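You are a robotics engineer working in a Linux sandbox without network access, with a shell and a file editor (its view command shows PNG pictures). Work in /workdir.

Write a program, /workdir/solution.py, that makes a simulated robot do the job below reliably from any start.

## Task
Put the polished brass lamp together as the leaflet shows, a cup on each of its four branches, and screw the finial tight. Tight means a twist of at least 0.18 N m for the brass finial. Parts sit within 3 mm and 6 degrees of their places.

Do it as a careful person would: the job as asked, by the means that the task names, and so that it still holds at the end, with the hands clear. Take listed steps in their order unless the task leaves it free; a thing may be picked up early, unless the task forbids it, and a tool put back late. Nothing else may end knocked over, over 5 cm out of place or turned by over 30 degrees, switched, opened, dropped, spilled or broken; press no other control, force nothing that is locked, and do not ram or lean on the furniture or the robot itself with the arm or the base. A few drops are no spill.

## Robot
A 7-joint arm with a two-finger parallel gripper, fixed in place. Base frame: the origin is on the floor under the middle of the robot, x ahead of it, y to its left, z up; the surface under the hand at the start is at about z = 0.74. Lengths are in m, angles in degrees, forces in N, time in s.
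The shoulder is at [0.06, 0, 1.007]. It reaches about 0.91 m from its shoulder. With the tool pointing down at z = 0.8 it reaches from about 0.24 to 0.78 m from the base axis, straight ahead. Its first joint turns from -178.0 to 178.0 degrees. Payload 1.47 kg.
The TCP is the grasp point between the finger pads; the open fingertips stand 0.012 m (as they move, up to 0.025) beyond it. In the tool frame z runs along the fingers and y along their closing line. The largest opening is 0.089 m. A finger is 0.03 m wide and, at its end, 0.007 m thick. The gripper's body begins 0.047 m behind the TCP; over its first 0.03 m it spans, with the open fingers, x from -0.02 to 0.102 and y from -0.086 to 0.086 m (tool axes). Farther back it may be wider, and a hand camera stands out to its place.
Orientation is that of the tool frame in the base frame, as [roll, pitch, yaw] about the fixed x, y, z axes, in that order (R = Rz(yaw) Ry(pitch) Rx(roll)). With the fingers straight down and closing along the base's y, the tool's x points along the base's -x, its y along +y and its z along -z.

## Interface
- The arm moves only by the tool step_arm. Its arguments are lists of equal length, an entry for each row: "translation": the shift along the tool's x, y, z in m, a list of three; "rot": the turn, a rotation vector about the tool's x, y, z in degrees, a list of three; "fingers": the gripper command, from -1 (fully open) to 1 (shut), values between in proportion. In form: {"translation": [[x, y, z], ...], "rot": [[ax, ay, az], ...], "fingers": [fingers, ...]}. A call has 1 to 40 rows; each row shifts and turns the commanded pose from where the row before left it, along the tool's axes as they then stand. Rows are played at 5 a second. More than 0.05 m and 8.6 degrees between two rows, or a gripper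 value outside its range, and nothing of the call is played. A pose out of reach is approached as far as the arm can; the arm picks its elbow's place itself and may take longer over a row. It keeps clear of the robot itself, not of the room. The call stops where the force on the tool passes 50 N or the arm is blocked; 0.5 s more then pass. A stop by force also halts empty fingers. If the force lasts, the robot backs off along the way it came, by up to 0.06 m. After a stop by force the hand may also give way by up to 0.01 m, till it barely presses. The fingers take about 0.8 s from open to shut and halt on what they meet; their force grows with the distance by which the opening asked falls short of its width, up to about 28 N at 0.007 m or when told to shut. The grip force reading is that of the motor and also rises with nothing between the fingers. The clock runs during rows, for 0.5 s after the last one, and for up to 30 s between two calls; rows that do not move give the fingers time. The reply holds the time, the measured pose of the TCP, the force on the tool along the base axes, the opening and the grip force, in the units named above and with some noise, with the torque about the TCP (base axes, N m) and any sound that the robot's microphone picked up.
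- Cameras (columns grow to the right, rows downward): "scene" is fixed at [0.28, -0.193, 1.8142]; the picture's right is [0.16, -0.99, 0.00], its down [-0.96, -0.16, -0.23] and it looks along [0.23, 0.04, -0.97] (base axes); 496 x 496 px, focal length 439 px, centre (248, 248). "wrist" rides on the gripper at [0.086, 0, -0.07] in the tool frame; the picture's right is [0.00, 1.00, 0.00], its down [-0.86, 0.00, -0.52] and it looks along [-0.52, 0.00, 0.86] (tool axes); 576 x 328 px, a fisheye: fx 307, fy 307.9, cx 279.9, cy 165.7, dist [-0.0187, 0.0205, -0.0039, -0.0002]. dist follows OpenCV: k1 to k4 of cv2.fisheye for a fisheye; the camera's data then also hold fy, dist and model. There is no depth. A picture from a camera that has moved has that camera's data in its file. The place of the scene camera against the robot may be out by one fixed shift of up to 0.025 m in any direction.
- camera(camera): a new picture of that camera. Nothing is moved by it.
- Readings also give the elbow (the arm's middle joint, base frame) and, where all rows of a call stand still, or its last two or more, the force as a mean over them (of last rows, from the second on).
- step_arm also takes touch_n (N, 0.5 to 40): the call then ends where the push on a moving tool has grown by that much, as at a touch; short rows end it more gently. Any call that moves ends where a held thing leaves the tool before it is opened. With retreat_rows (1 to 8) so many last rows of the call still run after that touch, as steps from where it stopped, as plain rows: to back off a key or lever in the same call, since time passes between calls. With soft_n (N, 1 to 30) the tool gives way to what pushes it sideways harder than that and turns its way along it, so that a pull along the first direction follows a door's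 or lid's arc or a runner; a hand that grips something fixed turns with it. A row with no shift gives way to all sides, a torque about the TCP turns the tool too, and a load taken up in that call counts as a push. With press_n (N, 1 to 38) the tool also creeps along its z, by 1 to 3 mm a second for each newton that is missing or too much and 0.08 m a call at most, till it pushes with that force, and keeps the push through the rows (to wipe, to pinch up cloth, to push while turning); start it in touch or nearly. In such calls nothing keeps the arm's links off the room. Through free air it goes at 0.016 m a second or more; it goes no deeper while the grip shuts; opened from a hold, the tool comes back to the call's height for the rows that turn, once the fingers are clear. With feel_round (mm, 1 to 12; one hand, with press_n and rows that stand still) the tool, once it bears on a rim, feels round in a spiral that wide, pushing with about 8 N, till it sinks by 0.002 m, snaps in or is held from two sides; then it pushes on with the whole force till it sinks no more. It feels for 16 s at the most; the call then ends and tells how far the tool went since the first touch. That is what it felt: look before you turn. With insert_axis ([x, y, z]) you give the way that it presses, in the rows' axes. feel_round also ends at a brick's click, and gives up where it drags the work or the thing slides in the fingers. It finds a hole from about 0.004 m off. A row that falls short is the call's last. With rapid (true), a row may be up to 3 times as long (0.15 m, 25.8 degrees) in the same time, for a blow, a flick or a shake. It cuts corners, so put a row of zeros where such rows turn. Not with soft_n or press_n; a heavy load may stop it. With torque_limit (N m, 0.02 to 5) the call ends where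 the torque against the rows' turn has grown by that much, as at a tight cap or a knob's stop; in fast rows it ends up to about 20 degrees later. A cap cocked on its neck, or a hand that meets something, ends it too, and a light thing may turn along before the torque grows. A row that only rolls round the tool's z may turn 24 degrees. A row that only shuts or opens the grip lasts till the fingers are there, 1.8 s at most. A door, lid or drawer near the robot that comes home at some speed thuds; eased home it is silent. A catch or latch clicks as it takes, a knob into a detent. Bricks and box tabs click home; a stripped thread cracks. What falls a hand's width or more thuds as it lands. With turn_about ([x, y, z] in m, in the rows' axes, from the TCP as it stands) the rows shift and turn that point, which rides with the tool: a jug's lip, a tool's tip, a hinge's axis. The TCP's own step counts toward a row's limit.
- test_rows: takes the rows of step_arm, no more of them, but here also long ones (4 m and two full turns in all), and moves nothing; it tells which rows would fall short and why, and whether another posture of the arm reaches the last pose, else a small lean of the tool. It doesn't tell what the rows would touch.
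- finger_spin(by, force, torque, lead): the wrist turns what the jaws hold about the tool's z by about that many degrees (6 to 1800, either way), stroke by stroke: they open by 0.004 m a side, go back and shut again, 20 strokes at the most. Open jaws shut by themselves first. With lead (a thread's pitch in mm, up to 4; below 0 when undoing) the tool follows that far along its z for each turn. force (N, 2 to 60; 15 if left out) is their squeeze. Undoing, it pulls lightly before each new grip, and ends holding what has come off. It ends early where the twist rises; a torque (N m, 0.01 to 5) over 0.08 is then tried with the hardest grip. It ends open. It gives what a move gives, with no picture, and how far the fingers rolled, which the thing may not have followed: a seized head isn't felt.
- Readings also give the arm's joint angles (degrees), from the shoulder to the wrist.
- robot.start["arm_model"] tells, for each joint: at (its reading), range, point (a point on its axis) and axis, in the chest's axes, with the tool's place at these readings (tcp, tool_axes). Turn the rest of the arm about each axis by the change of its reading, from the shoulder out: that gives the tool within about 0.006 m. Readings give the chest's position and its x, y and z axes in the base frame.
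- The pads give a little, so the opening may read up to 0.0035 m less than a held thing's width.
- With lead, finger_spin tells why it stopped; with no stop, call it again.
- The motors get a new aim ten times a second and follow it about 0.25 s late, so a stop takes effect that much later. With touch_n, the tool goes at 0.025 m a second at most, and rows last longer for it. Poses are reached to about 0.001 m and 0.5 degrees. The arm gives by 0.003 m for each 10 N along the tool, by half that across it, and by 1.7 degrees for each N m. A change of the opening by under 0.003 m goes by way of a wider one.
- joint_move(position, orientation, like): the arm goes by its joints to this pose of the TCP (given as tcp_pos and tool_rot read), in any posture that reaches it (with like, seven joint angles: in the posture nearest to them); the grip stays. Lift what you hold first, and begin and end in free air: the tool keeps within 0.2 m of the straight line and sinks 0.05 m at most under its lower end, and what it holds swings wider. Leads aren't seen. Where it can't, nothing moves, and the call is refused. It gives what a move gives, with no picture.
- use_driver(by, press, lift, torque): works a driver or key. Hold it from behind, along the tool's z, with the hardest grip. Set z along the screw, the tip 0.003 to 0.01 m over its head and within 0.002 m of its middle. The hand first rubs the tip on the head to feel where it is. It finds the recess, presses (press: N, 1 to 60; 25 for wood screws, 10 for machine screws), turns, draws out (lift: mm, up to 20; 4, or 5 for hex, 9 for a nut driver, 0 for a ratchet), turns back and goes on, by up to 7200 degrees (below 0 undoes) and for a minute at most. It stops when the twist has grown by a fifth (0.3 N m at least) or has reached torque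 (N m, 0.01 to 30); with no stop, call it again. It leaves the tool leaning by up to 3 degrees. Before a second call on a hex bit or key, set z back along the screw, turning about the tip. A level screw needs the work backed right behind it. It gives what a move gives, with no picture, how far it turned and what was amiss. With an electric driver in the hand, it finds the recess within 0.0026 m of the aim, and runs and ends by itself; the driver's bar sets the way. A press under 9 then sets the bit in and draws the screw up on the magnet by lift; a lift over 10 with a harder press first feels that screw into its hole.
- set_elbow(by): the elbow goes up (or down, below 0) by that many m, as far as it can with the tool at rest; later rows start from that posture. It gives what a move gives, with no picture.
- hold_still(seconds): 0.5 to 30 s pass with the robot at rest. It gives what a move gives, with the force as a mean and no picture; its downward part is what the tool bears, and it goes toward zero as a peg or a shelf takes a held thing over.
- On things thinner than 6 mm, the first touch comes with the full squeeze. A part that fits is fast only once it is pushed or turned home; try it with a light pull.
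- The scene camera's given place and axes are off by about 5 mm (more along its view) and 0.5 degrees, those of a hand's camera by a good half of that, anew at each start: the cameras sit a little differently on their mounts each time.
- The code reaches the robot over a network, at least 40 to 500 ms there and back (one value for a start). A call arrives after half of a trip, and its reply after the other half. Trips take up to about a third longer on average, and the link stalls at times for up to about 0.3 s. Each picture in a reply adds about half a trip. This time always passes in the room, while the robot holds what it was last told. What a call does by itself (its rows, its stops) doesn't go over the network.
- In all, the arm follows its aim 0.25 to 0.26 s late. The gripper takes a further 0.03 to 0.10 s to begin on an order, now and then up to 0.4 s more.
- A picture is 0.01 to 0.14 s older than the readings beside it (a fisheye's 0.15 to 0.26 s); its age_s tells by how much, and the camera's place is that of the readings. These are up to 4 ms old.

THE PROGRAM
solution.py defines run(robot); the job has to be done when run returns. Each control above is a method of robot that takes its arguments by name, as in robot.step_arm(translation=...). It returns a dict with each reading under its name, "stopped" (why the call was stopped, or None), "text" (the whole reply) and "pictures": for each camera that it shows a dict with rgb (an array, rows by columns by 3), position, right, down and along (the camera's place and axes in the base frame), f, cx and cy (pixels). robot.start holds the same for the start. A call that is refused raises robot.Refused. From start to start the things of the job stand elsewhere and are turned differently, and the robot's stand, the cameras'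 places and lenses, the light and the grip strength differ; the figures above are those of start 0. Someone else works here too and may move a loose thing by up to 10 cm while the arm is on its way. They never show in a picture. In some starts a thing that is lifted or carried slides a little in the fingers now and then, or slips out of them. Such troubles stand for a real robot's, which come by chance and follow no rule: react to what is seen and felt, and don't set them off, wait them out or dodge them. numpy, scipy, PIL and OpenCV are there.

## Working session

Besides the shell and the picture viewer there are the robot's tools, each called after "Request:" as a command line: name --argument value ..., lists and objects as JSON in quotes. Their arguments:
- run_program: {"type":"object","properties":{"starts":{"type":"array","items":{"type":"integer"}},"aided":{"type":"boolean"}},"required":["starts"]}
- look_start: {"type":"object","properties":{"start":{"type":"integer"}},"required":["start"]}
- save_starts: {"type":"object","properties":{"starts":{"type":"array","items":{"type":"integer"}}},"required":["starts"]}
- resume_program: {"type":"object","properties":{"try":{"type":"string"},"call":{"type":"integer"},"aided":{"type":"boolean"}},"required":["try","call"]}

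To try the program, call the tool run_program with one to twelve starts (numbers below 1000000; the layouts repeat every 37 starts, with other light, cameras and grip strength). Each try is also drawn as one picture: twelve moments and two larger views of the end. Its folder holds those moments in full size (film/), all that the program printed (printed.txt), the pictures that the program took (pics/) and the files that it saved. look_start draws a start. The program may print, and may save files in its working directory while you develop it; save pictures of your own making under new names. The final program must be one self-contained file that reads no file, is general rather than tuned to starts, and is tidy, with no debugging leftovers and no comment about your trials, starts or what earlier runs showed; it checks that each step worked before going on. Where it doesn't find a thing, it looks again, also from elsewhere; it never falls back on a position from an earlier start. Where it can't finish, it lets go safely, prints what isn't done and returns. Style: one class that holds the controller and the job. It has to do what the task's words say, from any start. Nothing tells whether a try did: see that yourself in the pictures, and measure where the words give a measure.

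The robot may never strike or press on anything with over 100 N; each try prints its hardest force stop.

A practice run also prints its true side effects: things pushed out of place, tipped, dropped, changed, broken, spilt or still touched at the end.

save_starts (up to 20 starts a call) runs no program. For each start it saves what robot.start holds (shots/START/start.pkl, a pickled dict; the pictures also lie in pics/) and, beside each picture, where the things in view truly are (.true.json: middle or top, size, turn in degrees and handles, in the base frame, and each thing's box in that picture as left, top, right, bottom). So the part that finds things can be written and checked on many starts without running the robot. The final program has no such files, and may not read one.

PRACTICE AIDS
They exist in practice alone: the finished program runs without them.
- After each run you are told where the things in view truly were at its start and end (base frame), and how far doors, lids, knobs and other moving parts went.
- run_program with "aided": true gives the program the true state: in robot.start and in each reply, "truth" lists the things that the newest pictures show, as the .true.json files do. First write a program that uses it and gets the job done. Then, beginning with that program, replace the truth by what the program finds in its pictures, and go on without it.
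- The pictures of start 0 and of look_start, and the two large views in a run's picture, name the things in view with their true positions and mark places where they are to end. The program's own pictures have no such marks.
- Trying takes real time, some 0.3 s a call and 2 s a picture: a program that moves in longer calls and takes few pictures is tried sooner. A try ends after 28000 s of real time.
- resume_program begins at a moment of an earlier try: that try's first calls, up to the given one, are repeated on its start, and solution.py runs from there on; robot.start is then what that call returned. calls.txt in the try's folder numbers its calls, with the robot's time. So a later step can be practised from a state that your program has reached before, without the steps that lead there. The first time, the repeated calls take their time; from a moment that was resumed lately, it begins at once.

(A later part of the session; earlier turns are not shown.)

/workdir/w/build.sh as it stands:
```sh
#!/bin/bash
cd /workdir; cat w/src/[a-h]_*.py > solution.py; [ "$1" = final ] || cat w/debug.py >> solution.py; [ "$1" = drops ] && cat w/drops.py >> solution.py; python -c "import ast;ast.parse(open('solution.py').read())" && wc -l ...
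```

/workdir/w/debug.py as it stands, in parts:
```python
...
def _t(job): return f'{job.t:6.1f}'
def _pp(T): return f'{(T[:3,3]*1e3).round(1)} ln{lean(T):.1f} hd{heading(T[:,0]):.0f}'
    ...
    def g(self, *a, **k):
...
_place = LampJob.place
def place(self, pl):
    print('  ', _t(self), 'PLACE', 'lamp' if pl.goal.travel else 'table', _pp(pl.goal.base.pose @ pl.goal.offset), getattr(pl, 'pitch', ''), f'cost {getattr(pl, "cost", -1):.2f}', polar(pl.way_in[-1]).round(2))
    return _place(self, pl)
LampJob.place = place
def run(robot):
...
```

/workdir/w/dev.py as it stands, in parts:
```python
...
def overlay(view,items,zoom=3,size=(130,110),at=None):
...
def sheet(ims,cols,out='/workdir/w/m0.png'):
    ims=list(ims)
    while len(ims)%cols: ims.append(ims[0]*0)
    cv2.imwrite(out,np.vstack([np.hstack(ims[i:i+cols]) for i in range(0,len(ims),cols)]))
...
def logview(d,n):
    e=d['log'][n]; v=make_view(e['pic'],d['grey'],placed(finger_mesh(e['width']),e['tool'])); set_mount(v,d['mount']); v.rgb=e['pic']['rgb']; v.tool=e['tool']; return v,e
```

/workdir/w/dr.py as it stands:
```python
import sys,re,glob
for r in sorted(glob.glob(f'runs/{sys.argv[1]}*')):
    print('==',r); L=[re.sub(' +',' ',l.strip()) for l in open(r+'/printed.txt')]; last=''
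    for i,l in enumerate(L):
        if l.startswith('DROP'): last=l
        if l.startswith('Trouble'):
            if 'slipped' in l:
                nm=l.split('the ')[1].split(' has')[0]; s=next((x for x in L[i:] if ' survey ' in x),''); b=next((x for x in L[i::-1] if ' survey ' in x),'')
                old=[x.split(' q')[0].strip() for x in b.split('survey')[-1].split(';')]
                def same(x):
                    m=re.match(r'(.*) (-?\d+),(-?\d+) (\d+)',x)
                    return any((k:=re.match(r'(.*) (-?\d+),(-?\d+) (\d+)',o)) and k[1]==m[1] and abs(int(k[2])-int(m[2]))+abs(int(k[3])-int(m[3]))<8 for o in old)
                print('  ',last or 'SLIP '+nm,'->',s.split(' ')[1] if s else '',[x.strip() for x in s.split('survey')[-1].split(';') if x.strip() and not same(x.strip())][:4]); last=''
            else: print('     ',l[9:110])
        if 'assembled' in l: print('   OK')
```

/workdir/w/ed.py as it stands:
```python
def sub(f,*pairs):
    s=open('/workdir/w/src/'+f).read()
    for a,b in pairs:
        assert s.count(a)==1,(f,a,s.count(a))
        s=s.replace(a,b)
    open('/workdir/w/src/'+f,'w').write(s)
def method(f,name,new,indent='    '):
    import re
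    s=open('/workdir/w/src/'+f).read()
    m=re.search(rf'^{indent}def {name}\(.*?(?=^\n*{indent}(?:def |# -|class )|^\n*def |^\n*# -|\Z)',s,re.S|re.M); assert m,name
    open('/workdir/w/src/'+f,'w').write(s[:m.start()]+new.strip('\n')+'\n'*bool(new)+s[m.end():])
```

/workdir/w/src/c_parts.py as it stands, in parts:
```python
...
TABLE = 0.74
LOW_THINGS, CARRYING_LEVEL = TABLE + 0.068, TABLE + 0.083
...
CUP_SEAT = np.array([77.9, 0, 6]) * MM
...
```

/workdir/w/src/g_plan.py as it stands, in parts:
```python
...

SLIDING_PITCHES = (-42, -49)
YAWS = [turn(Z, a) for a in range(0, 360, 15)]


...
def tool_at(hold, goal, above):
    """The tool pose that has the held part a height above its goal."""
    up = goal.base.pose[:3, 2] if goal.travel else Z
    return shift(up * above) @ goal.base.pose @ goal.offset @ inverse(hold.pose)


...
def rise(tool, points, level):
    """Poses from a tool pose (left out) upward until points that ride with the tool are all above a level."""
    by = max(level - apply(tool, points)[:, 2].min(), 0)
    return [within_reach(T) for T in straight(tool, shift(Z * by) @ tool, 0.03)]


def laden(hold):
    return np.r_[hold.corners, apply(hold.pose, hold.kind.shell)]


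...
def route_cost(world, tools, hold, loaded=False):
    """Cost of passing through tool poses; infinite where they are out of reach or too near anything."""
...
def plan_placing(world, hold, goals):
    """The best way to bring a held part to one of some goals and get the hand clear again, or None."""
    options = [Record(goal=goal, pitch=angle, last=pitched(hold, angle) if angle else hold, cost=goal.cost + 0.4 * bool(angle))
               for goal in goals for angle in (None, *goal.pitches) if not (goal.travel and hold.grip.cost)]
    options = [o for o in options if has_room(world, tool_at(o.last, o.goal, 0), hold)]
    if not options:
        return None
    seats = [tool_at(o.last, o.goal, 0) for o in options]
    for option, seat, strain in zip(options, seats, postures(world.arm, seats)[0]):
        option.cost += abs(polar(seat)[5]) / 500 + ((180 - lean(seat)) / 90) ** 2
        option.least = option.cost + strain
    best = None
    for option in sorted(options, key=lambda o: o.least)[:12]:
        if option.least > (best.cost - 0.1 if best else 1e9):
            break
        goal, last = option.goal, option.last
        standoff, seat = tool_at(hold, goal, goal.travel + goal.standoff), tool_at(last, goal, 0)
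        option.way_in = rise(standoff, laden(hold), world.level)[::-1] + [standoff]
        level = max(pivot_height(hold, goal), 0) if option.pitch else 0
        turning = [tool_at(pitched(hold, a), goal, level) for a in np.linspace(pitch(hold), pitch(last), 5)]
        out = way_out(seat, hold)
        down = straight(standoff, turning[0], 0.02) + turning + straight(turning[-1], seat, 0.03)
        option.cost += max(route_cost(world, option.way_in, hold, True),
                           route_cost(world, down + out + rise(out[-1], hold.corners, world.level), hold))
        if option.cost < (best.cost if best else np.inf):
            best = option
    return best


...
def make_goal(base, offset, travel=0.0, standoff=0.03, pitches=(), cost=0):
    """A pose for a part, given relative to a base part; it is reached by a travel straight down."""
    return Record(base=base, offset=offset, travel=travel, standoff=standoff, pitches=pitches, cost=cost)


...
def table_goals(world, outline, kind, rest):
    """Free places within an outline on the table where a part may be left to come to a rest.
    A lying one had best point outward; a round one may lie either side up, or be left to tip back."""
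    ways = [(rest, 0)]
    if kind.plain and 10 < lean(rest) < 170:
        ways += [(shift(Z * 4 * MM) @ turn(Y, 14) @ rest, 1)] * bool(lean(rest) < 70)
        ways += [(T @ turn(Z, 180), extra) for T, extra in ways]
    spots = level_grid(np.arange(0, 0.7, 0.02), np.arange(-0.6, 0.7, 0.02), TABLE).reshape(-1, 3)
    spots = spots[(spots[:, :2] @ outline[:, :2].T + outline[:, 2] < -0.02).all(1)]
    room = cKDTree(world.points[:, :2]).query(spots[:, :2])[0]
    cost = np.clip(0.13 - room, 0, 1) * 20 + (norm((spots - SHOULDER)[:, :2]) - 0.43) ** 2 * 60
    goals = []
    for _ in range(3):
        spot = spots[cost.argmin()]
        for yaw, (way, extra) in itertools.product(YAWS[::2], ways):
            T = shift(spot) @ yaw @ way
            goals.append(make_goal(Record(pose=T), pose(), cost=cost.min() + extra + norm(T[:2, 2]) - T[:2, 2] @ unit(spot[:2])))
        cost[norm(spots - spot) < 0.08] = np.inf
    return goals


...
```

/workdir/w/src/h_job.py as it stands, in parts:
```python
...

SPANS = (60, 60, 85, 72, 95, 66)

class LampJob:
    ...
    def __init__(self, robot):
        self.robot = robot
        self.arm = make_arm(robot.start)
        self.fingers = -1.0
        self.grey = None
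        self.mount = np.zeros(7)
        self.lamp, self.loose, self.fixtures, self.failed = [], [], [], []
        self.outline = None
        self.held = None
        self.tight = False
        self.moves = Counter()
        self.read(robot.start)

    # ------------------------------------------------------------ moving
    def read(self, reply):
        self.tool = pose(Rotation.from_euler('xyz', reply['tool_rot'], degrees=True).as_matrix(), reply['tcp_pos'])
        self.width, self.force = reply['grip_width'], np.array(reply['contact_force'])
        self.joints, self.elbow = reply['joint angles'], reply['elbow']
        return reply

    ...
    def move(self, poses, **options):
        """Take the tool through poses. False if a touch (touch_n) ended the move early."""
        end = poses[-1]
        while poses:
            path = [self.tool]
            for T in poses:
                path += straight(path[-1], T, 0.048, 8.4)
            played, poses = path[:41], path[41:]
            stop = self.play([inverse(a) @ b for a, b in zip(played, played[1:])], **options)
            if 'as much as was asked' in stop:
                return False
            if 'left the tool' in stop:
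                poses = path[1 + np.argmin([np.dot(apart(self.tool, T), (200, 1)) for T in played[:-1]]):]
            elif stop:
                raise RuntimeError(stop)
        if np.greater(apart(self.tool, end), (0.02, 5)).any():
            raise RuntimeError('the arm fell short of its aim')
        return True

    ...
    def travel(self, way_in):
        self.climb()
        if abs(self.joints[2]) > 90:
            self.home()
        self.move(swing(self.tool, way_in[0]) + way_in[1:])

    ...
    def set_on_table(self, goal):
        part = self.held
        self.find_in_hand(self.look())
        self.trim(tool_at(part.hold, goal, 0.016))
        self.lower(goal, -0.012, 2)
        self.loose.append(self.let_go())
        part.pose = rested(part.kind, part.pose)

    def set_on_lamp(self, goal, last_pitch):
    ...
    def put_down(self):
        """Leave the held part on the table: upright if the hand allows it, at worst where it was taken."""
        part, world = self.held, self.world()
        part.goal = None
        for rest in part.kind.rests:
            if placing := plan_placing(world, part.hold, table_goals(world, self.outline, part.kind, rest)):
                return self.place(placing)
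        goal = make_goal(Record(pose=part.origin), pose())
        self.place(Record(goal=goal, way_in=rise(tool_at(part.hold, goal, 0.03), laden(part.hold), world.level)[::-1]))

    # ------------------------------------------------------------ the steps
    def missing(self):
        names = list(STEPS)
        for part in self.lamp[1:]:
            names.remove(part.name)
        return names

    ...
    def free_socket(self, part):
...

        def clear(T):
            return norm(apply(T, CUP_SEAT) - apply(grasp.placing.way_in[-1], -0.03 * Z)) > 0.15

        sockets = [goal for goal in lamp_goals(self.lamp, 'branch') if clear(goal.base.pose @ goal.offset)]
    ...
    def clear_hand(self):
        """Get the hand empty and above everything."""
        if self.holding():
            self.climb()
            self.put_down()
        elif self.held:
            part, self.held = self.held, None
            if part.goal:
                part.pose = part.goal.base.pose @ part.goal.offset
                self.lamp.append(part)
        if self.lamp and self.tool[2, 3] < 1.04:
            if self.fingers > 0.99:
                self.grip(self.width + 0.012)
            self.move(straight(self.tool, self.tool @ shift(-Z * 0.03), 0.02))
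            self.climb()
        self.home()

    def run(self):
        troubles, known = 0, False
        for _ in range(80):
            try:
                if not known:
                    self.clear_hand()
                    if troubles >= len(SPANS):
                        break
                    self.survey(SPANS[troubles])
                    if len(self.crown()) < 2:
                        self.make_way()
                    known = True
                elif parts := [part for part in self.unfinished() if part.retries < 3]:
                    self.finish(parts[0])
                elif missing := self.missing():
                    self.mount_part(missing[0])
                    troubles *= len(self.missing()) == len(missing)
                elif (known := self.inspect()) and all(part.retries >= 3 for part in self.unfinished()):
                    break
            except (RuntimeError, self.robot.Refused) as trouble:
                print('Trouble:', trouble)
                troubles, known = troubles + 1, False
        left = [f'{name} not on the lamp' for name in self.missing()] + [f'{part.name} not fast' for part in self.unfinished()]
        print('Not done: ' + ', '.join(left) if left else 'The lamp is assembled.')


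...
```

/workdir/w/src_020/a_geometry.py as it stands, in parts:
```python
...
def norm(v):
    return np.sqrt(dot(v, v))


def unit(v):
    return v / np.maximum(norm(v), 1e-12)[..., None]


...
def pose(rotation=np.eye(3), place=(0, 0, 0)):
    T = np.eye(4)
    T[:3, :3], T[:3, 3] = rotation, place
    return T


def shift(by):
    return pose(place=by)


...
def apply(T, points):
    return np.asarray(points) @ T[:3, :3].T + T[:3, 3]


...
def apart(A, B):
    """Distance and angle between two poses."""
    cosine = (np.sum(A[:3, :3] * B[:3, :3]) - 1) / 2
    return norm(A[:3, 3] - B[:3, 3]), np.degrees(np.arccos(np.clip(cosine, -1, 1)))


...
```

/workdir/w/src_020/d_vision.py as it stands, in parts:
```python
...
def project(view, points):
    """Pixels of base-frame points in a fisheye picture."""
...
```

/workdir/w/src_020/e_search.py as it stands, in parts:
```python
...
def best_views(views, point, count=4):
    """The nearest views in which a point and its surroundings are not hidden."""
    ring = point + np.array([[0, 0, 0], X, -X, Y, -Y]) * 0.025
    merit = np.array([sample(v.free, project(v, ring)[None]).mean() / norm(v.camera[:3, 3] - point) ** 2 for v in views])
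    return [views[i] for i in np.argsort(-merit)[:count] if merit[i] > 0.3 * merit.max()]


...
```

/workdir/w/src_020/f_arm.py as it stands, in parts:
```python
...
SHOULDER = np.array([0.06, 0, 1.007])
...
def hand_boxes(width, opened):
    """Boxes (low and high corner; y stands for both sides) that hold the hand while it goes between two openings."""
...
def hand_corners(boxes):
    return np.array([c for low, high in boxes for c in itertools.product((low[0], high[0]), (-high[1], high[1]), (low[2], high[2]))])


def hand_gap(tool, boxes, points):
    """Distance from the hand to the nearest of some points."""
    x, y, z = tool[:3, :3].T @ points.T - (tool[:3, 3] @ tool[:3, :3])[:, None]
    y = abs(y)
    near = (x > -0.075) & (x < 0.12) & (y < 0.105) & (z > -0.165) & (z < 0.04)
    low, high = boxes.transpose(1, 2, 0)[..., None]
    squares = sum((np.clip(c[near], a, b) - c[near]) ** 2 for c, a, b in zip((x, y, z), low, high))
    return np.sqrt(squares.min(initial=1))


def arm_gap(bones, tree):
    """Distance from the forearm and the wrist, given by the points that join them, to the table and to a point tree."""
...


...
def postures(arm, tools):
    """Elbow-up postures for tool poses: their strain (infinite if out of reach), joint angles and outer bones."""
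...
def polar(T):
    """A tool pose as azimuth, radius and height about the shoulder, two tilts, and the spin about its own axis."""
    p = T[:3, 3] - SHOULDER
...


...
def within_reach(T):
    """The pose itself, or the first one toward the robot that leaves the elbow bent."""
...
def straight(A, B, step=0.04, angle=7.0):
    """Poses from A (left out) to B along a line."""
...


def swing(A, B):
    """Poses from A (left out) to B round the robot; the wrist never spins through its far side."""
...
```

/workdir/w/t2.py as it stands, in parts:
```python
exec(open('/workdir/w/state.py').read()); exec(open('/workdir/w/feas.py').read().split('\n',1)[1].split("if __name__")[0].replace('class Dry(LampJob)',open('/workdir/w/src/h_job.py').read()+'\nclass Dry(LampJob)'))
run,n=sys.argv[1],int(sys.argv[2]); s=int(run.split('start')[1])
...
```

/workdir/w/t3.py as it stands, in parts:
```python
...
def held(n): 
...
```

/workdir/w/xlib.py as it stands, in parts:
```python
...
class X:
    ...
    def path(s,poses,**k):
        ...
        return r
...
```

```bash
cd /workdir; python w/dr.py 021 | cut -c1-220; python w/dr.py 020 | cut -c1-220; python w/dr.py 019 | cut -c1-200
```

```text
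== runs/021_start52
   DROP branch [ 616. -217. 1110.] -> #36 ['branch 628,-447 102 q45']
      the branch is not in the fingers as planned
   DROP branch [ 512. -430. 854.] -> #53 ['branch 535,-434 104 q52', 'branch 616,-468 91 q48']
   DROP cup [ 428. -431. 860.] ->  []
== runs/021_start53
   DROP branch [663. -83. 933.] -> #40 ['small dish 342,-241 0 q69', 'branch 646,69 91 q54']
   DROP vase stem [ 444. 19. 1123.] -> #67 ['branch 460,120 91 q60', 'finial 380,-120 0 q44']
      no vase stem is to be seen
      no vase stem is to be seen
== runs/021_start55
   DROP cup [746. 134. 861.] -> #36 ['cup 745,2 180 q57']
   DROP cup [368. 290. 860.] -> #55 ['branch 352,290 91 q61', 'cup 420,252 180 q53']
   DROP cup [599. 2. 834.] -> #72 ['cup 543,37 180 q46']
   DROP cup [652. 206. 878.] ->  []
== runs/021_start58
   DROP collar [ 530. 45. 1112.] -> #46 ['collar 487,31 0 q74']
   DROP branch ring [ 610. 23. 1112.] -> #83 ['branch ring 669,42 0 q54']
   DROP branch [ 593. -174. 1088.] -> #108 ['branch 560,-308 87 q36', 'branch 523,-313 99 q30']
      the hand met something on its way to the branch
      the fingers did not close on the branch
   DROP branch [ 562. -312. 1004.] ->  []
== runs/021_start59
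      the slim stem is not where it was seen
   DROP vase stem [ 537. 11. 1120.] -> #57 ['vase stem 537,15 0 q69', 'slim stem 521,61 0 q71']
   DROP slim stem [520. 60. 988.] -> #74 ['slim stem 648,-111 90 q50']
   SLIP vase stem ->  []
== runs/021_start61
   DROP small dish [ 339. 217. 1127.] -> #36 ['small dish 328,210 0 q66']
   DROP cup [402. 160. 833.] -> #63 ['cup 500,62 0 q67', 'cup 180,519 0 q66', 'cup 377,121 180 q51']
   DROP cup [483. 60. 807.] -> #80 ['cup 481,60 0 q66']
   DROP large dish [ 326. 393. 1069.] -> #123 ['large dish 308,387 0 q62', 'cup 480,140 0 q67', 'finial 561,-0 0 q45']
      the beaded stem is not where it was seen
   DROP cup [ 480. 139. 1008.] -> #181 []
   DROP cup [ 484. 136. 1098.] -> #206 ['cup 964,385 180 q47', 'cup 240,400 0 q66']
   SLIP beaded stem ->  []
== runs/021_start62
   DROP small dish [374. -4. 858.] -> #36 ['small dish 361,20 0 q71']
      the collar is not where it was seen
   DROP collar [391. 404. 844.] -> #95 ['collar 305,504 0 q69']
   DROP beaded stem [488. 388. 864.] -> #130 ['beaded stem 748,367 90 q49']
      the branch ring cannot be set down as it is held
   DROP branch ring [ 562. 329. 1115.] -> #155 ['branch ring 574,339 0 q57', 'cup 399,260 0 q71']
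      there is no way to take the beaded stem
== runs/021_start63
   DROP collar [634. 539. 854.] -> #58 ['collar 637,588 0 q67', 'cup 439,-100 0 q58', 'cup 400,320 0 q67', 'finial 341,61 0 q48']
   DROP beaded stem [518. 607. 863.] -> #97 ['beaded stem 396,595 90 q42']
   DROP branch [ 531. 216. 1141.] -> #145 []
      no branch is to be seen
      no branch is to be seen
      no branch is to be seen
      no branch is to be seen
== runs/021_start65
   DROP collar [479. 212. 846.] -> #50 ['collar 472,213 88 q51', 'slim stem 541,220 0 q71']
   DROP branch [ 666. -394. 874.] -> #92 ['branch 684,-430 4 q47']
   DROP branch [ 469. -190. 875.] -> #137 ['branch 475,-191 93 q58']
   DROP branch [ 597. -65. 1058.] -> #160 ['branch 709,-142 91 q57']
   DROP branch [ 674. -136. 940.] -> #181 ['branch 729,-195 91 q49']
      the finial is not in the fingers as planned
   SLIP finial -> #251 []
      no finial is to be seen
      no finial is to be seen
== runs/021_start67
   DROP vase stem [ 526. -84. 1120.] -> #36 ['vase stem 316,-284 78 q35', 'finial 468,-222 86 q58']
      the vase stem is not where it was seen
   SLIP collar -> #81 []
   DROP collar [421. 225. 847.] -> #103 ['collar 358,265 0 q71']
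   DROP large dish [ 380. -27. 1008.] -> #128 ['large dish 380,-29 0 q67']
   DROP branch [ 551. -248. 1125.] -> #165 ['branch 528,-464 84 q54', 'branch 577,-437 92 q51']
   DROP branch [ 579. -368. 855.] -> #188 ['branch 575,-352 3 q26']
   DROP branch [ 492. -424. 1113.] -> #209 ['branch 535,-406 86 q53', 'branch 563,-364 4 q21']
      the branch is not where it was seen
      the branch is not where it was seen
      the branch is not where it was seen
      the hand met something on its way to the branch
== runs/020_start37
   OK
== runs/020_start41
   OK
== runs/020_start43
   OK
== runs/020_start44
   SLIP branch -> #93 ['cup 480,80 0 q59', 'cup 560,1 0 q58', 'cup 319,300 0 q58', 'cup 300,399 0 q58']
   SLIP cup -> #119 ['cup 520,80 0 q65', 'cup 694,80 66 q41']
   SLIP cup -> #217 ['cup 523,-18 66 q37']
   OK
== runs/020_start45
      the small dish is not where it was seen
   OK
== runs/020_start46
   OK
== runs/020_start47
      the branch cannot be set down as it is held
   OK
== runs/020_start48
   SLIP collar -> #53 ['small dish 541,82 0 q73', 'collar 409,252 0 q71', 'slim stem 501,200 0 q70']
      the beaded stem is not where it was seen
   SLIP cup -> #193 ['cup 529,-576 180 q53']
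   SLIP cup -> #215 ['cup 541,-571 180 q58']
   OK
== runs/020_start49
   SLIP slim stem -> #35 []
      the branch ring is not in the fingers as planned
   SLIP branch ring -> #82 ['branch ring 606,130 0 q53']
      no slim stem is to be seen
      no slim stem is to be seen
      no slim stem is to be seen
      no slim stem is to be seen
      no slim stem is to be seen
      no slim stem is to be seen
== runs/020_start51
   OK
== runs/020_start54
      the small dish is not where it was seen
   OK
== runs/020_start60
   OK
== runs/019_start1
      the vase stem is not where it was seen
   SLIP cup ->  []
      no cup is to be seen
      no cup is to be seen
      no cup is to be seen
      no cup is to be seen
      no cup is to be seen
      no cup is to be seen
== runs/019_start10
      the large dish is not where it was seen
== runs/019_start13
      the branch does not go on
   OK
== runs/019_start2
   OK
== runs/019_start3
      no beaded stem is to be seen
      no beaded stem is to be seen
   SLIP finial -> #169 ['finial 592,258 86 q57']
      the lamp is not where it was seen
      the lamp is not where it was seen
   SLIP cup -> #247 ['cup 437,-314 66 q40']
   OK
== runs/019_start33
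   SLIP large dish -> #54 []
      there is no way to take the branch
   SLIP cup -> #179 ['cup 441,-326 66 q42']
   OK
```

```bash
cd /workdir; cp -r w/src w/src_021; cat w/feas.py w/sv.py w/ps.py w/show.py w/ed.py
```

```text
exec(open('/workdir/w/dev.py').read()); exec(open('/workdir/w/src/h_job.py').read())
NAMES={'lamp foot':'foot','vase stem':'vase stem','brass collar':'collar','large oil dish':'large dish','beaded stem':'beaded stem','branch ring':'branch ring','lamp branch':'branch','slim stem':'slim stem','small oil dish':'small dish','oil cup':'cup','brass finial':'finial'}
def layout(s):
    parts=[]
    for t in truth(s):
        n=NAMES[t['name']]; k=KINDS[n]
        if n=='branch':
            R=turn(X,-t['tilt']) if t['tilt']>60 else turn(Y,t['tilt'])
            T=shift(t['centre'])@turn(Z,t['yaw'])@R@shift(-k.middle)
            if np.less(apart(T,rested(k,T)),(0.004,4)).all(): T=rested(k,T)
        else: T=shift([*t['centre'][:2],TABLE])@turn(Z,t['yaw'])
        parts.append(make_part(n,T))
    return parts
class Dry(LampJob):
    def search_lamp(self,name): raise RuntimeError("none")
    def pick(self,part,g):
        self.held,self.loose,self.lamp=part,without(self.loose,[part]),without(self.lamp,[part]); part.hold=g.hold; part.pose=g.tool@g.hold.pose; part.origin=part.pose; self.g=g; return True
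    def place(self,pl):
        part,g=self.held,self.g
        if os.environ.get('V'):
            r,ok=low_route(self.world(),shift(Z*0.08)@g.tool,g.hold,pl.way_in[-1]); print(part.name,g.tool[:3,3].round(2),r and r[-1][:3,3].round(2),len(r),ok,pl.way_in[-1][:3,3].round(2))
        self.held=None; tilt=180-lean(g.tool); c=apply(g.hold.pose,g.hold.grip.contact); dp=(fingertip(g.hold.grip.width)-c[2])*1e3
        txt=f'{part.name} r{norm(part.pose[:2,3]):.2f} g{g.hold.grip.width*1e3:.0f} t{tilt:.0f} d{dp:.0f} c{g.cost:.1f}'
        l0=lean(part.pose); part.pose=pl.goal.base.pose@pl.goal.offset
        if pl.goal.travel:
            part.goal=pl.goal; self.lamp.append(part)
            if tilt>25 or g.cost>1.8 or l0>45 or part.origin[2,3]>0.85 or part.name=='branch' and g.hold.pose[0,0]<0: self.line.append(txt+(' blind' if part.name=='branch' and g.hold.pose[0,0]<0 else '')+';')
        else: self.loose.append(part); self.line.append(f'[{txt} {l0:.0f}->{lean(part.pose):.0f}]')
if __name__=='__main__':
  for s in map(int,sys.argv[1:]):
    st=pickle.load(open(f'shots/{s}/start.pkl','rb')); job=Dry(Record(start=st)); loose=layout(s); t0=time.time(); job.line=[]
    job.lamp=[make_part("foot",shift(p.pose[:3,3])) for p in loose if p.name=='foot']; job.loose=[p for p in loose if p.name!='foot']; job.fixtures=[cloud(ROBOT_BASE,0.02)]
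    job.outline=ConvexHull([p.pose[:2,3] for p in job.loose]).equations
    job.make_way(); job.line.append(f'<{time.time()-t0:.0f}s>')
    while job.missing():
        name=job.missing()[0]
        try: job.mount_part(name)
        except RuntimeError as e:
            if 'no way' in str(e): job.line.append('FAIL '+name); job.loose.remove(next(p for p in job.loose if p.name==name)) if 0 else None; job.loose=without(job.loose,[next(p for p in job.loose if p.name==name)])
            goal=lamp_goals(job.lamp,name)[0]; job.lamp.append(Record(name=name,kind=KINDS[name],goal=goal,pose=goal.base.pose@goal.offset))
    print(s,f'{time.time()-t0:.0f}s',*job.line,flush=True)
# sv.py run first count [names...]: replay a survey
exec(open('/workdir/w/dev.py').read())
d=load(sys.argv[1]); a,n=int(sys.argv[2]),int(sys.argv[3]); views=[logview(d,i)[0] for i in range(a,a+n)]
last=next(e for e in d['log'][a+n-1:] if any(m[0]=='survey' for m in e['marks'])); things=[m for m in last['marks'] if m[0]=='survey'][0][1]
foot=things[0][1]; lamp=[Record(kind=KINDS[nm],pose=T) for nm,T in things if nm and norm((T-foot)[:2,3])<0.11 and (nm=='foot' or T[2,3]>0.77)]
leaflet=find_leaflet(views)
for v in views: cover(v,leaflet,4); cover(v,assembly(lamp),3)
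xs, ys = np.arange(-0.1, 1.05, 0.003), np.arange(-0.85, 0.9, 0.003)
g=level_grid(xs,ys,TABLE+0.008); im=overhead(views,'brass',g); fr=overhead(views,'light',g)
cv2.imwrite('w/m0.png',cv2.resize(np.dstack([fr*90,fr*60+im*180,fr*60+im*180]).clip(0,255).astype(np.uint8)[::-1,::-1],None,fx=2,fy=2))
t0=time.time()
for f in find_parts(views,sorted(set(STEPS))):
    b=max(f.values(),key=lambda x:x.evidence); print((apply(b.pose,b.kind.middle)*1e3).round(),' | '.join(f'{k} q{x.quality:.2f} e{x.evidence:.0f} c{x.cover:.0f} ln{lean(x.pose):.0f}' for k,x in f.items()))
print(time.time()-t0)
exec(open('/workdir/w/dev.py').read())
def edge_field(view):
    """For each pixel: how clear an edge is there, as a vector at twice the angle of its normal."""
    gx, gy = view.slope[..., :3], view.slope[..., 4:7]
    field = np.dstack([dot(gx, gx) - dot(gy, gy), 2 * dot(gx, gy)]) / (dot(gx, gx) + dot(gy, gy) + 30)[..., None]
    return cv2.GaussianBlur(field, (0, 0), 0.8)


def find_perched(kind, host, views, others, cell=3 * MM):
    """The likeliest pose of a part that has fallen onto a host mesh, found by its edges alone, and its quality."""
    surface = cloud(host, 1.5 * MM)
    corner = surface.min(0) - 0.06
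    index = ((surface - corner)[:, :2] / cell).astype(int)
    top = np.full(index.max(0) + 25, TABLE)
    np.maximum.at(top, tuple(index.T), surface[:, 2])
    cells, fields, found = np.unique(index, axis=0), [edge_field(view) for view in views], []
    for rest, tilt, yaw in itertools.product(kind.rests, (0, 15, -15), range(0, 360, 20)):
        if kind.round and abs(rest[2, 2]) > 0.99 and (tilt < 0 or yaw and not tilt):
            continue
        T = turn(Z, yaw) @ turn(Y, tilt) @ rest
        body = apply(T, kind.shell[::3])
        under = cells[:, None] + np.round(body[:, :2] / cell).astype(int)
        places = np.c_[corner[:2] + (cells + 0.5) * cell, (top[under[..., 0], under[..., 1]] - body[:, 2]).max(1)]
        score, middle = 0, shift(places.mean(0)) @ T
        for view, field in zip(views, fields):
            line = contour(kind.mesh, middle, view, count=30)
            if len(line.points) > 5:
                x, y = contour_pixels(line, middle, view)[1].T
                pixels = project(view, places[:, None] + apply(T, line.points))
                score = score + dot(sample(field, pixels), np.c_[x * x - y * y, 2 * x * y]).mean(1)
        found.append((np.max(score), shift(places[np.argmax(score)]) @ T))
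    poses = [fit(kind.mesh, T, views, (4, 4, 3, 10, 10, 10), (5, 4, 3, 2), others, pivot=kind.middle)
             for _, T in sorted(found, key=lambda f: -f[0])[:15]]
    return max(((agreement(kind.mesh, T, views, others)[0], T) for T in poses), key=lambda f: f[0])
if __name__=='__main__':
    d=load(sys.argv[1]); a,n=int(sys.argv[2]),int(sys.argv[3]); views=[logview(d,i)[0] for i in range(a,a+n)]
    last=next(e for e in d['log'][a+n-1:] if any(m[0]=='survey' for m in e['marks'])); things=[m for m in last['marks'] if m[0]=='survey'][0][1]
    ims=[]
    for name in sys.argv[4:]:
      for nm,P in things:
        if nm in ('foot','large dish','small dish'):
            host=placed(KINDS[nm].mesh,P); close=best_views(views,P[:3,3],4); t0=time.time(); k=KINDS[name]
            q,T=find_perched(k,host,close,[host.faces]); print(name,'on',nm,f'q{q:.2f}',(apply(T,k.middle)*1e3).round(),f'ln{lean(T):.0f} {time.time()-t0:.0f}s',len(close))
            if nm=='small dish': ims+=[overlay(v,[(contour(k.mesh,T,v,[host.faces],40),T)],4,(90,90),project(v,P[:3,3])) for v in close]
    sheet(ims,4)
# show.py run n n n ... [z=zoom] [raw] [c=cols]
exec(open('/workdir/w/dev.py').read())
a=sys.argv[2:]; o=dict(x.split('=') for x in a if '=' in x); ns=[int(x) for x in a if x.isdigit()]
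d=load(sys.argv[1]); ims=[]; z=float(o.get('z',1.4))
for n in ns:
    v,e=logview(d,n)
    things=[] if 'raw' in a or not e['marks'] else [(KINDS[nm].mesh,T) for nm,T in e['marks'][int(o.get('m',-1))][1] if nm]
    items=[(contour(m,T,v,[apply(T2,m2.faces) for m2,T2 in things if T2 is not T and norm((T-T2)[:3,3])<0.25]),T) for m,T in things]; items=[i for i in items if len(i[0].points)]
    box=[int(x) for x in o.get('box','0,0,576,328').split(',')]
    size=(box[2]-box[0],box[3]-box[1]); at=np.array([box[0]+box[2],box[1]+box[3]])/2
    if not items: items=[(Record(points=np.zeros((1,3)),along=np.ones((1,3)),outer=[0]),pose())]
    im=overlay(v,items,z,size,at); cv2.putText(im,f'#{n} t{e["t"]:.0f}',(4,16),0,0.55,(255,255,255),1); ims.append(im)
sheet(ims,int(o.get('c',min(2,len(ims)))))
def sub(f,*pairs):
    s=open('/workdir/w/src/'+f).read()
    for a,b in pairs:
        assert s.count(a)==1,(f,a,s.count(a))
        s=s.replace(a,b)
    open('/workdir/w/src/'+f,'w').write(s)
def method(f,name,new,indent='    '):
    import re
    s=open('/workdir/w/src/'+f).read()
    m=re.search(rf'^{indent}def {name}\(.*?(?=^\n*{indent}(?:def |# -|class )|^\n*def |^\n*# -|\Z)',s,re.S|re.M); assert m,name
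    open('/workdir/w/src/'+f,'w').write(s[:m.start()]+new.strip('\n')+'\n'*bool(new)+s[m.end():])
```

```bash
cd /workdir; cat > /tmp/e.py <<'EOF'
exec(open('/workdir/w/ed.py').read())
method('g_plan.py','low_route','''
def clear_track(world, outline, tool, hold, end):
    """Poses from a tool pose to an end, on the curve that keeps a load best over bare table within an outline."""
    track, ground = [tool] + swing(tool, end), cKDTree(world.points[:, :2])
    bow = unit(np.cross(Z, (end - tool)[:3, 3])) * np.sin(np.linspace(0, np.pi, len(track)))[:, None]

    def risk(width):
        spots = ([apply(T @ hold.pose, hold.kind.middle) for T in track] + bow * width)[:, :2]
        excess = [0.04 - ground.query(spots)[0], abs(norm(spots - SHOULDER[:2]) - 0.5) - 0.15, outside(outline, spots)]
        return np.clip(excess, 0, None).sum() + 0.4 * abs(width)

    return [shift(by) @ T for by, T in zip(bow * min(np.linspace(-0.15, 0.15, 7), key=risk), track)]


def low_route(world, track, hold):
    """The poses of a track, each as low as there is room for, so that a load has not far to fall."""
    load, tall = laden(hold), world.points[world.points[:, 2] > LOW_THINGS]
    tree, levels = cKDTree(tall), np.linspace(world.level, CARRYING_LEVEL, 14)

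    def at(T, level):
        return within_reach(shift(Z * (level - apply(T, load)[:, 2].min())) @ T)

    def lowest(T):
        tools = [at(T, level) for level in levels[1:]]
        strain, _, bones = postures(world.arm, tools)
        roomy = itertools.takewhile(lambda k: ROUTE_GAP < min(
            hand_gap(tools[k], hold.boxes, tall, ROUTE_GAP), arm_gap(bones[k:k + 1], world.tree) - 0.01,
            tree.query(apply(tools[k], load), distance_upper_bound=0.05)[0].min()), range(len(tools)))
        return min((levels[k + 1] for k in roomy if strain[k] < 1), default=world.level)

    heights = [lowest(T) for T in track]
    heights[-1] = max(heights[-1], apply(track[-1], load)[:, 2].min())
    return [at(T, level) for T, level in zip(track, ndimage.maximum_filter1d(heights, 3))] + track[-1:]
''','')
sub('g_plan.py',("SLIDING_PITCHES = (-42, -49)\n","SLIDING_PITCHES = (-42, -49)\nROUTE_GAP = 0.025\n"),
("def clear_track(",'''def outside(outline, spots):
    """How far spots on the table lie outside a convex outline."""
    return (spots[:, :2] @ outline[:, :2].T + outline[:, 2]).max(1)


def clear_track('''),
("spots[(spots[:, :2] @ outline[:, :2].T + outline[:, 2] < -0.02).all(1)]","spots[outside(outline, spots) < -0.02]"),
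("""        standoff, seat = tool_at(hold, goal, goal.travel + goal.standoff), tool_at(last, goal, 0)
        option.way_in = rise(standoff, laden(hold), world.level)[::-1] + [standoff]
""","""        standoff, seat = tool_at(hold, goal, goal.travel + goal.standoff), tool_at(last, goal, 0)
"""),
("route_cost(world, option.way_in, hold, True)","route_cost(world, [standoff] + rise(standoff, laden(hold), world.level), hold, True)"))
sub('f_arm.py',('''def hand_gap(tool, boxes, points):
    """Distance from the hand to the nearest of some points."""''','''def hand_gap(tool, boxes, points, far=0.01):
    """Distance from the hand to the nearest of some points; those that are far from it may be passed over."""'''),
("near = (x > -0.075) & (x < 0.12) & (y < 0.105) & (z > -0.165) & (z < 0.04)","near = (x > -0.065 - far) & (x < 0.11 + far) & (y < 0.095 + far) & (z > -0.155 - far) & (z < 0.03 + far)"))
method('h_job.py','place','''
    def place(self, goal, last_pitch=None):
        """Bring the held part to a goal and leave it there."""
        world, hold = self.world(), self.held.hold
        track = clear_track(world, self.outline, self.tool, hold, tool_at(hold, goal, goal.travel + goal.standoff))
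        self.lift_elbow()
        self.move(low_route(world, track, hold))
        if goal.travel:
            self.set_on_lamp(goal, last_pitch)
        else:
            self.set_on_table(goal)
''')
method('h_job.py','climb','''
    def lift_elbow(self):
        sag = postures(self.arm, [self.tool])[2][0, 0, 2] - self.elbow[2]
        if sag > 0.025:
            self.read(self.robot.set_elbow(by=sag))

    def climb(self):
        """Rise to the level at which the empty hand is above everything."""
        self.move(rise(self.tool, hand_corners(hand_boxes(0, self.width)), self.world().level))
        self.lift_elbow()
''')
sub('h_job.py',("SPANS = (60, 60, 85, 72, 95, 66)","SPANS = (60, 60, 85, 72, 95, 66, 78, 90)"),
("straight(path[-1], T, 0.048, 8.4)","straight(path[-1], T, 0.022 if self.held else 0.048, 8.4)"),
("""                return self.place(placing)
        goal = make_goal(Record(pose=part.origin), pose())
        self.place(Record(goal=goal, way_in=rise(tool_at(part.hold, goal, 0.03), laden(part.hold), world.level)[::-1]))
""","""                return self.place(placing.goal)
        self.place(make_goal(Record(pose=part.origin), pose()))
"""),
("""            self.place(placing)
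        return grasp""","""            self.place(placing.goal, placing.pitch)
            self.troubles = 0
        return grasp"""),
("""        def clear(T):
            return norm(apply(T, CUP_SEAT) - apply(grasp.placing.way_in[-1], -0.03 * Z)) > 0.15
""","""        goal = grasp.placing.goal
        palm = apply(tool_at(grasp.hold, goal, goal.travel + goal.standoff), -0.03 * Z)

        def clear(T):
            return norm(apply(T, CUP_SEAT) - palm) > 0.15
"""),
("""            return False

        goal = grasp""","""            return False
        goal = grasp"""),
("""            self.climb()
            self.put_down()""","""            self.put_down()"""),
("        self.moves = Counter()\n","        self.moves = Counter()\n        self.troubles = 0\n"),
("""        troubles, known = 0, False
        for _ in range(80):""","""        known = False
        for _ in range(100):"""),
("if troubles >= len(SPANS)","if self.troubles >= len(SPANS)"),("SPANS[troubles]","SPANS[self.troubles]"),
("                    troubles *= len(self.missing()) == len(missing)\n",""),
("troubles, known = troubles + 1, False","self.troubles, known = self.troubles + 1, False"))
import re
s=open('/workdir/w/debug.py').read()
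a=s.index("def place(self, pl):"); b=s.index("LampJob.place = place")
s=s[:a]+'''def place(self, goal, last=None):
    print('  ', _t(self), 'PLACE', 'lamp' if goal.travel else 'table', _pp(goal.base.pose @ goal.offset), last, polar(tool_at(self.held.hold, goal, 0)).round(2))
    return _place(self, goal, last)
_low = low_route
def low_route(world, track, hold):
    r = _low(world, track, hold); print('      route', ' '.join(f'{(apply(T, laden(hold))[:, 2].min() - TABLE) * 100:.0f}' for T in r)); return r
'''+s[b:]
open('/workdir/w/debug.py','w').write(s)
s=open('/workdir/w/feas.py').read()
s=s.replace("def place(self,pl):\n        part,g=self.held,self.g\n","def place(self,goal,last=None):\n        part,g=self.held,self.g; pl=Record(goal=goal)\n")
a=s.index("            r,ok=low_route"); b=s.index("        self.held=None; tilt")
s=s[:a]+"""            t0=time.time(); w=self.world(); tr=clear_track(w,self.outline,shift(Z*0.08)@g.tool,g.hold,tool_at(g.hold,goal,goal.travel+goal.standoff)); r=low_route(w,tr,g.hold)
            bow=max(apart(a,b)[0] for a,b in zip(tr[1:],swing(tr[0],tr[-1])))
            print(part.name,g.tool[:3,3].round(2),tr[-1][:3,3].round(2),f'bow{bow:.2f} {time.time()-t0:.1f}s',' '.join(f'{(apply(T, laden(g.hold))[:, 2].min() - TABLE) * 100:.0f}' for T in r), 'cost', round(route_cost(w,[T for a,b in zip(r,r[1:]) for T in straight(a,b,0.01)],g.hold,True),2))
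"""+s[b:]
open('/workdir/w/feas.py','w').write(s)
EOF
python /tmp/e.py; w/build.sh; V=1 OMP_NUM_THREADS=1 python w/feas.py 4 7
```

```text
1712 solution.py
small dish [0.5  0.14 0.77] [0.26 0.4  0.8 ] bow0.10 0.2s 8 8 8 8 8 8 8 8 8 8 8 8 8 3 cost 0.02
vase stem [0.42 0.2  0.77] [0.58 0.26 1.04] bow0.10 0.5s 8 8 8 8 8 8 8 8 8 19 19 21 27 29 29 29 26 cost 0.01
collar [0.23 0.5  0.76] [0.58 0.26 1.03] bow0.05 0.4s 8 8 8 8 8 8 8 8 8 8 19 27 29 29 26 cost 0.0
large dish [0.39 0.35 0.78] [0.58 0.26 1.04] bow0.15 0.4s 8 8 8 8 8 8 8 8 8 8 10 25 27 29 29 29 27 cost 0.0
beaded stem [0.17 0.43 0.78] [0.58 0.26 1.05] bow0.10 0.3s 8 8 8 8 8 8 8 8 8 8 8 19 19 21 29 29 26 cost 0.0
branch ring [0.26 0.29 0.76] [0.58 0.26 1.03] bow0.05 0.5s 8 8 8 8 8 8 8 8 8 8 8 14 19 27 29 29 29 26 cost 0.01
branch [0.77 0.08 0.8 ] [0.57 0.22 1.02] bow0.10 0.2s 8 8 8 8 14 27 27 23 cost 0.1
branch [ 0.65 -0.11  0.79] [0.59 0.3  1.02] bow0.05 0.5s 8 8 8 8 8 8 8 8 8 8 8 8 8 8 12 14 14 17 19 21 25 27 27 27 23 cost 0.01
branch [0.42 0.09 0.79] [0.62 0.25 1.02] bow0.10 0.5s 8 8 8 8 12 12 19 19 19 12 12 12 14 14 14 17 19 19 23 25 27 27 23 cost 0.0
branch [0.82 0.13 0.78] [0.38 0.25 0.81] bow0.15 0.3s 8 8 8 8 21 21 21 12 14 14 14 8 8 8 3 cost 0.08
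branch [0.33 0.23 0.79] [0.54 0.27 1.02] bow0.10 0.6s 8 8 8 8 8 8 8 8 8 8 8 8 8 8 8 8 14 14 19 21 27 27 23 cost 0.06
slim stem [0.47 0.5  0.79] [0.58 0.26 1.05] bow0.00 0.2s 8 8 14 19 23 27 29 29 26 cost 0.0
small dish [0.26 0.4  0.77] [0.58 0.26 1.04] bow0.00 0.2s 8 8 8 8 8 19 23 25 27 29 29 26 cost 0.0
cup [0.83 0.04 0.78] [0.49 0.28 1.01] bow0.15 0.3s 8 8 8 14 19 21 21 21 24 24 24 cost 0.07
cup [ 0.75 -0.04  0.78] [0.56 0.17 1.01] bow0.00 0.2s 8 8 8 14 23 24 24 24 cost 0.06
cup [ 0.58 -0.04  0.78] [0.61 0.35 1.01] bow0.05 0.3s 8 8 8 8 14 21 23 29 31 31 31 24 cost 0.19
cup [0.54 0.04 0.78] [0.68 0.23 1.01] bow0.00 0.2s 19 23 23 23 23 24 24 24 cost 0.4
4 60s [small dish r0.52 g26 t0 d7 c1.3 0->0] <16s> branch r0.68 g7 t0 d11 c1.4 blind; [branch r0.82 g21 t20 d7 c1.6 4->4]
cup [0.72 0.06 0.78] [0.32 0.3  0.81] bow0.05 0.2s 8 8 8 8 8 19 19 19 19 19 8 8 3 cost 0.03
vase stem [0.37 0.36 0.77] [0.5  0.3  1.04] bow0.15 0.2s 8 8 8 8 8 8 8 8 8 8 19 27 29 29 26 cost 0.0
collar [0.15 0.5  0.76] [0.5  0.3  1.03] bow0.05 0.2s 8 8 8 8 8 8 8 8 8 19 27 29 29 26 cost 0.0
large dish [0.2  0.34 0.78] [0.5  0.3  1.04] bow0.10 0.3s 8 8 8 8 8 8 8 8 8 27 29 29 29 27 cost 0.01
beaded stem [0.25 0.47 0.78] [0.5  0.3  1.05] bow0.05 0.3s 8 8 8 8 8 8 8 8 12 19 25 27 29 29 26 cost 0.0
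branch ring [0.4  0.55 0.76] [0.5  0.3  1.03] bow0.10 0.5s 8 8 8 8 8 8 8 8 8 8 8 14 17 19 19 27 29 29 29 26 cost 0.0
branch [0.75 0.24 0.77] [0.23 0.41 0.8 ] bow0.05 0.3s 8 8 8 8 12 21 23 27 27 27 25 19 19 12 8 8 8 8 8 8 3 cost 0.23
branch [0.22 0.42 0.76] [0.56 0.27 1.  ] bow0.10 0.4s 8 8 8 8 8 8 14 21 23 27 27 27 27 25 25 19 cost 0.29
branch [0.68 0.31 0.79] [0.46 0.31 1.02] bow0.15 0.3s 23 23 19 14 12 10 10 19 25 27 27 23 cost 0.2
branch [0.64 0.13 0.8 ] [0.51 0.34 1.02] bow0.05 0.5s 8 8 8 8 8 10 10 10 10 14 21 21 23 23 23 23 23 23 23 25 25 25 25 25 27 27 27 27 23 cost 0.09
branch [0.81 0.03 0.79] [0.18 0.42 0.82] bow0.15 0.4s 8 8 8 8 8 12 19 19 19 19 19 21 21 21 19 8 8 8 8 3 cost 0.02
branch [0.18 0.42 0.79] [0.49 0.26 1.02] bow0.15 0.2s 8 8 8 8 8 10 12 19 25 27 27 27 23 cost 0.07
slim stem [0.48 0.54 0.79] [0.5  0.3  1.05] bow0.10 0.1s 8 8 10 17 21 25 29 29 26 cost 0.01
small dish [0.38 0.18 0.77] [0.5  0.3  1.04] bow0.10 0.3s 21 23 23 23 23 27 29 29 26 cost 0.0
cup [ 0.64 -0.02  0.78] [0.47 0.2  1.01] bow0.00 0.3s 8 8 8 8 19 23 24 24 24 cost 0.0
cup [ 0.54 -0.04  0.78] [0.4  0.32 1.01] bow0.10 0.5s 8 8 8 8 17 17 17 17 23 23 23 24 24 24 cost 0.0
cup [0.5  0.08 0.78] [0.52 0.39 1.01] bow0.10 0.3s 17 17 17 19 23 23 23 24 24 24 cost 0.0
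cup [0.32 0.3  0.78] [0.59 0.27 1.01] bow0.15 0.2s 19 19 23 23 25 25 25 25 25 24 cost 0.0
7 63s [cup r0.72 g46 t0 d15 c1.7 0->0] <20s> [branch r0.86 g21 t11 d4 c2.6 91->91] branch r0.46 g71 t4 d5 c1.7; branch r0.77 g7 t0 d11 c1.0 blind; [branch r0.80 g7 t20 d11 c0.9 4->4]
```

```bash
cd /workdir; cat w/dev.py; grep -n "survey\|Trouble" runs/020_start49/printed.txt | cut -c1-420 | head -12; grep -n "survey\|Trouble" runs/021_start67/printed.txt | cut -c1-420 | tail -9
```

```text
import pickle,glob,sys,os,json
for f in sorted(glob.glob('/workdir/w/src/[a-g]_*.py')): exec(compile(open(f).read(),f,'exec'))
from PIL import Image
np.set_printoptions(precision=4,suppress=True,linewidth=170)
CAM=pose(np.array([[0,1,0],[-0.856,0,-0.517],[-0.517,0,0.856]]).T,[0.0863,0,-0.0703])
def picture(f):
    p=json.load(open(f[:-4]+'.json')); p['rgb']=np.array(Image.open(f).convert('RGB')); p['file']=f; return p
def pictures(run): return [picture(f) for f in sorted(glob.glob(f'/workdir/runs/{run}/pics/*_wrist.png'))]
def views_of(pics,width=0.0886,grey=None):
    grey=table_colour(pics) if grey is None else grey; out=[]
    for p in pics:
        tool=pose(np.transpose([p['right'],p['down'],p['along']]),p['position'])@inverse(CAM)
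        v=make_view(p,grey,placed(finger_mesh(width),tool)); v.rgb=p['rgb']; v.tool=tool; v.file=p['file']; out.append(v)
    return out
def truth(start): return json.load(open(f'/workdir/shots/{start%37}/pics/000_scene.true.json'))['things']
def overlay(view,items,zoom=3,size=(130,110),at=None):
    im=np.ascontiguousarray(view.rgb[...,::-1]); im=(255*(im/255.)**0.8).astype(np.uint8)
    px=[contour_pixels(l,T,view)[0] for l,T in items]
    c=np.concatenate(px); c=(c.min(0)+c.max(0))/2 if at is None else at
    o=c-np.array(size)/2
    M=np.array([[zoom,0,-o[0]*zoom],[0,zoom,-o[1]*zoom]],float)
    im=cv2.warpAffine(im,M,(int(size[0]*zoom),int(size[1]*zoom)),flags=cv2.INTER_CUBIC)
    for (l,T),p in zip(items,px):
        for q,k in zip((p-o)*zoom,l.outer): cv2.circle(im,(int(q[0]*8),int(q[1]*8)),8,(0,255,0) if k else (255,0,255),-1,cv2.LINE_AA,3)
    return im
def whole(view,things,zoom=1.0):
    items=[(contour(m,T,view),T) for m,T in things]; items=[i for i in items if len(i[0].points)]
    if not items: return cv2.resize(np.ascontiguousarray(view.rgb[...,::-1]),None,fx=zoom,fy=zoom)
    return overlay(view,items,zoom,(576,328),np.array([288,164]))
def sheet(ims,cols,out='/workdir/w/m0.png'):
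    ims=list(ims)
    while len(ims)%cols: ims.append(ims[0]*0)
    cv2.imwrite(out,np.vstack([np.hstack(ims[i:i+cols]) for i in range(0,len(ims),cols)]))
def load(run):
    f=f'/workdir/runs/{run}/log.pkl'
    return pickle.load(open(f if os.path.exists(f) else glob.glob(f'/workdir/runs/{run}*/log.pkl')[0],'rb'))
def logview(d,n):
    e=d['log'][n]; v=make_view(e['pic'],d['grey'],placed(finger_mesh(e['width']),e['tool'])); set_mount(v,d['mount']); v.rgb=e['pic']['rgb']; v.tool=e['tool']; return v,e
8:     73.0 #21 survey large dish 493,124 0 q60; small dish 328,-125 0 q57; branch ring 574,290 0 q52; collar 464,319 0 q78; cup 697,-514 0 q45; cup 677,-433 0 q47; cup 320,-263 0 q51; cup 546,-451 0 q48; vase stem 414,-136 0 q57; branch 460,-515 4 q38; branch 361,-450 4 q43; branch 479,-262 4 q57; beaded stem 329,96 0 q58; finial 413,-357 0 q44; branch 564,-351 6 q43; slim stem 408,-1 0 q65 
15:Trouble: the slim stem has slipped out of the fingers
20:    158.4 #35 survey large dish 493,124 0 q60; small dish 328,-125 0 q55; branch ring 575,290 0 q52; collar 465,319 0 q79; cup 697,-514 0 q46; cup 676,-433 0 q49; cup 321,-263 0 q53; cup 546,-451 0 q48; vase stem 415,-136 0 q57; branch 460,-515 4 q40; branch 361,-450 4 q42; branch 479,-262 4 q59; beaded stem 329,95 0 q58; finial 413,-357 0 q45; branch 564,-351 5 q46 
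142:Trouble: the branch ring is not in the fingers as planned
143:Trouble: the branch ring has slipped out of the fingers
150:    523.0 #82 survey small dish 328,-125 0 q53; branch ring 606,130 0 q53; cup 697,-515 0 q46; cup 676,-434 0 q49; cup 546,-451 0 q48; cup 320,-263 0 q53; branch 460,-515 4 q40; branch 361,-450 4 q42; branch 479,-262 4 q54; finial 413,-357 0 q48; branch 564,-351 5 q43 
305:Trouble: no slim stem is to be seen
325:   1063.4 #144 survey small dish 328,-125 0 q54; cup 697,-514 0 q45; cup 676,-433 0 q48; cup 320,-263 0 q53; cup 546,-451 0 q48; finial 413,-357 0 q45 
343:Trouble: no slim stem is to be seen
363:   1199.0 #168 survey small dish 328,-125 0 q54; cup 697,-515 0 q46; cup 677,-433 0 q49; cup 546,-451 0 q49; cup 320,-263 0 q53; finial 413,-357 0 q44 
381:Trouble: no slim stem is to be seen
401:   1330.8 #190 survey small dish 328,-125 0 q52; cup 698,-515 0 q46; cup 677,-433 0 q47; cup 546,-451 0 q50; cup 320,-263 0 q46; finial 413,-357 0 q36 
270:Trouble: the branch has slipped out of the fingers
278:   1353.5 #209 survey small dish 380,-201 0 q77; branch 535,-406 86 q53; cup 528,-643 0 q56; cup 279,-645 0 q61; cup 284,-530 0 q64; cup 308,-408 0 q67; branch 619,-505 4 q45; finial 468,-222 86 q66; branch 468,-542 4 q42; branch 563,-364 4 q21; slim stem 296,197 0 q69 
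381:Trouble: the branch is not where it was seen
398:   1765.1 #258 survey small dish 381,-201 0 q73; cup 528,-643 0 q54; cup 284,-530 0 q70; cup 280,-645 0 q60; cup 309,-408 0 q73; finial 468,-222 86 q57; branch 579,-349 3 q25; slim stem 295,198 0 q69 
401:Trouble: the branch is not where it was seen
418:   1874.5 #279 survey small dish 380,-201 0 q72; cup 528,-643 0 q55; cup 280,-645 0 q58; cup 284,-530 0 q68; cup 308,-409 0 q73; finial 468,-222 86 q59; branch 579,-349 3 q25; slim stem 295,197 0 q68 
421:Trouble: the branch is not where it was seen
438:   1991.7 #298 survey small dish 380,-201 0 q75; cup 528,-643 0 q56; cup 280,-645 0 q61; cup 284,-530 0 q64; cup 308,-409 0 q68; finial 468,-222 86 q65; branch 580,-348 3 q25; slim stem 295,198 0 q67 
442:Trouble: the hand met something on its way to the branch
```

```bash
cd /workdir; cat > /tmp/v.py <<'EOF'
exec(open('/workdir/w/dev.py').read())
ims=[]
for run,a,n,P in [('020_start49',24,12,(0.328,-0.125,0.755)),('021_start67',243,12,(0.579,-0.349,0.78)),('021_start63',142,4,None)]:
    d=load(run); views=[logview(d,i)[0] for i in range(a,a+n)]
    if P is None:
        P=[m for m in d['log'][145]['marks'] if m[0]=='survey'][0][1][0][1][:3,3]+Z*0.1
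    P=np.array(P)
    for v in best_views(views,P,4):
        ims.append(overlay(v,[(Record(points=np.zeros((1,3)),along=np.ones((1,3)),outer=[0]),pose())],3 if '63' not in run else 1.5,(120,110) if '63' not in run else (240,220),project(v,P)))
    while len(ims)%4: ims.append(ims[0]*0)
sheet(ims,4)
EOF
OMP_NUM_THREADS=1 python /tmp/v.py
```

```text
(no output)
```

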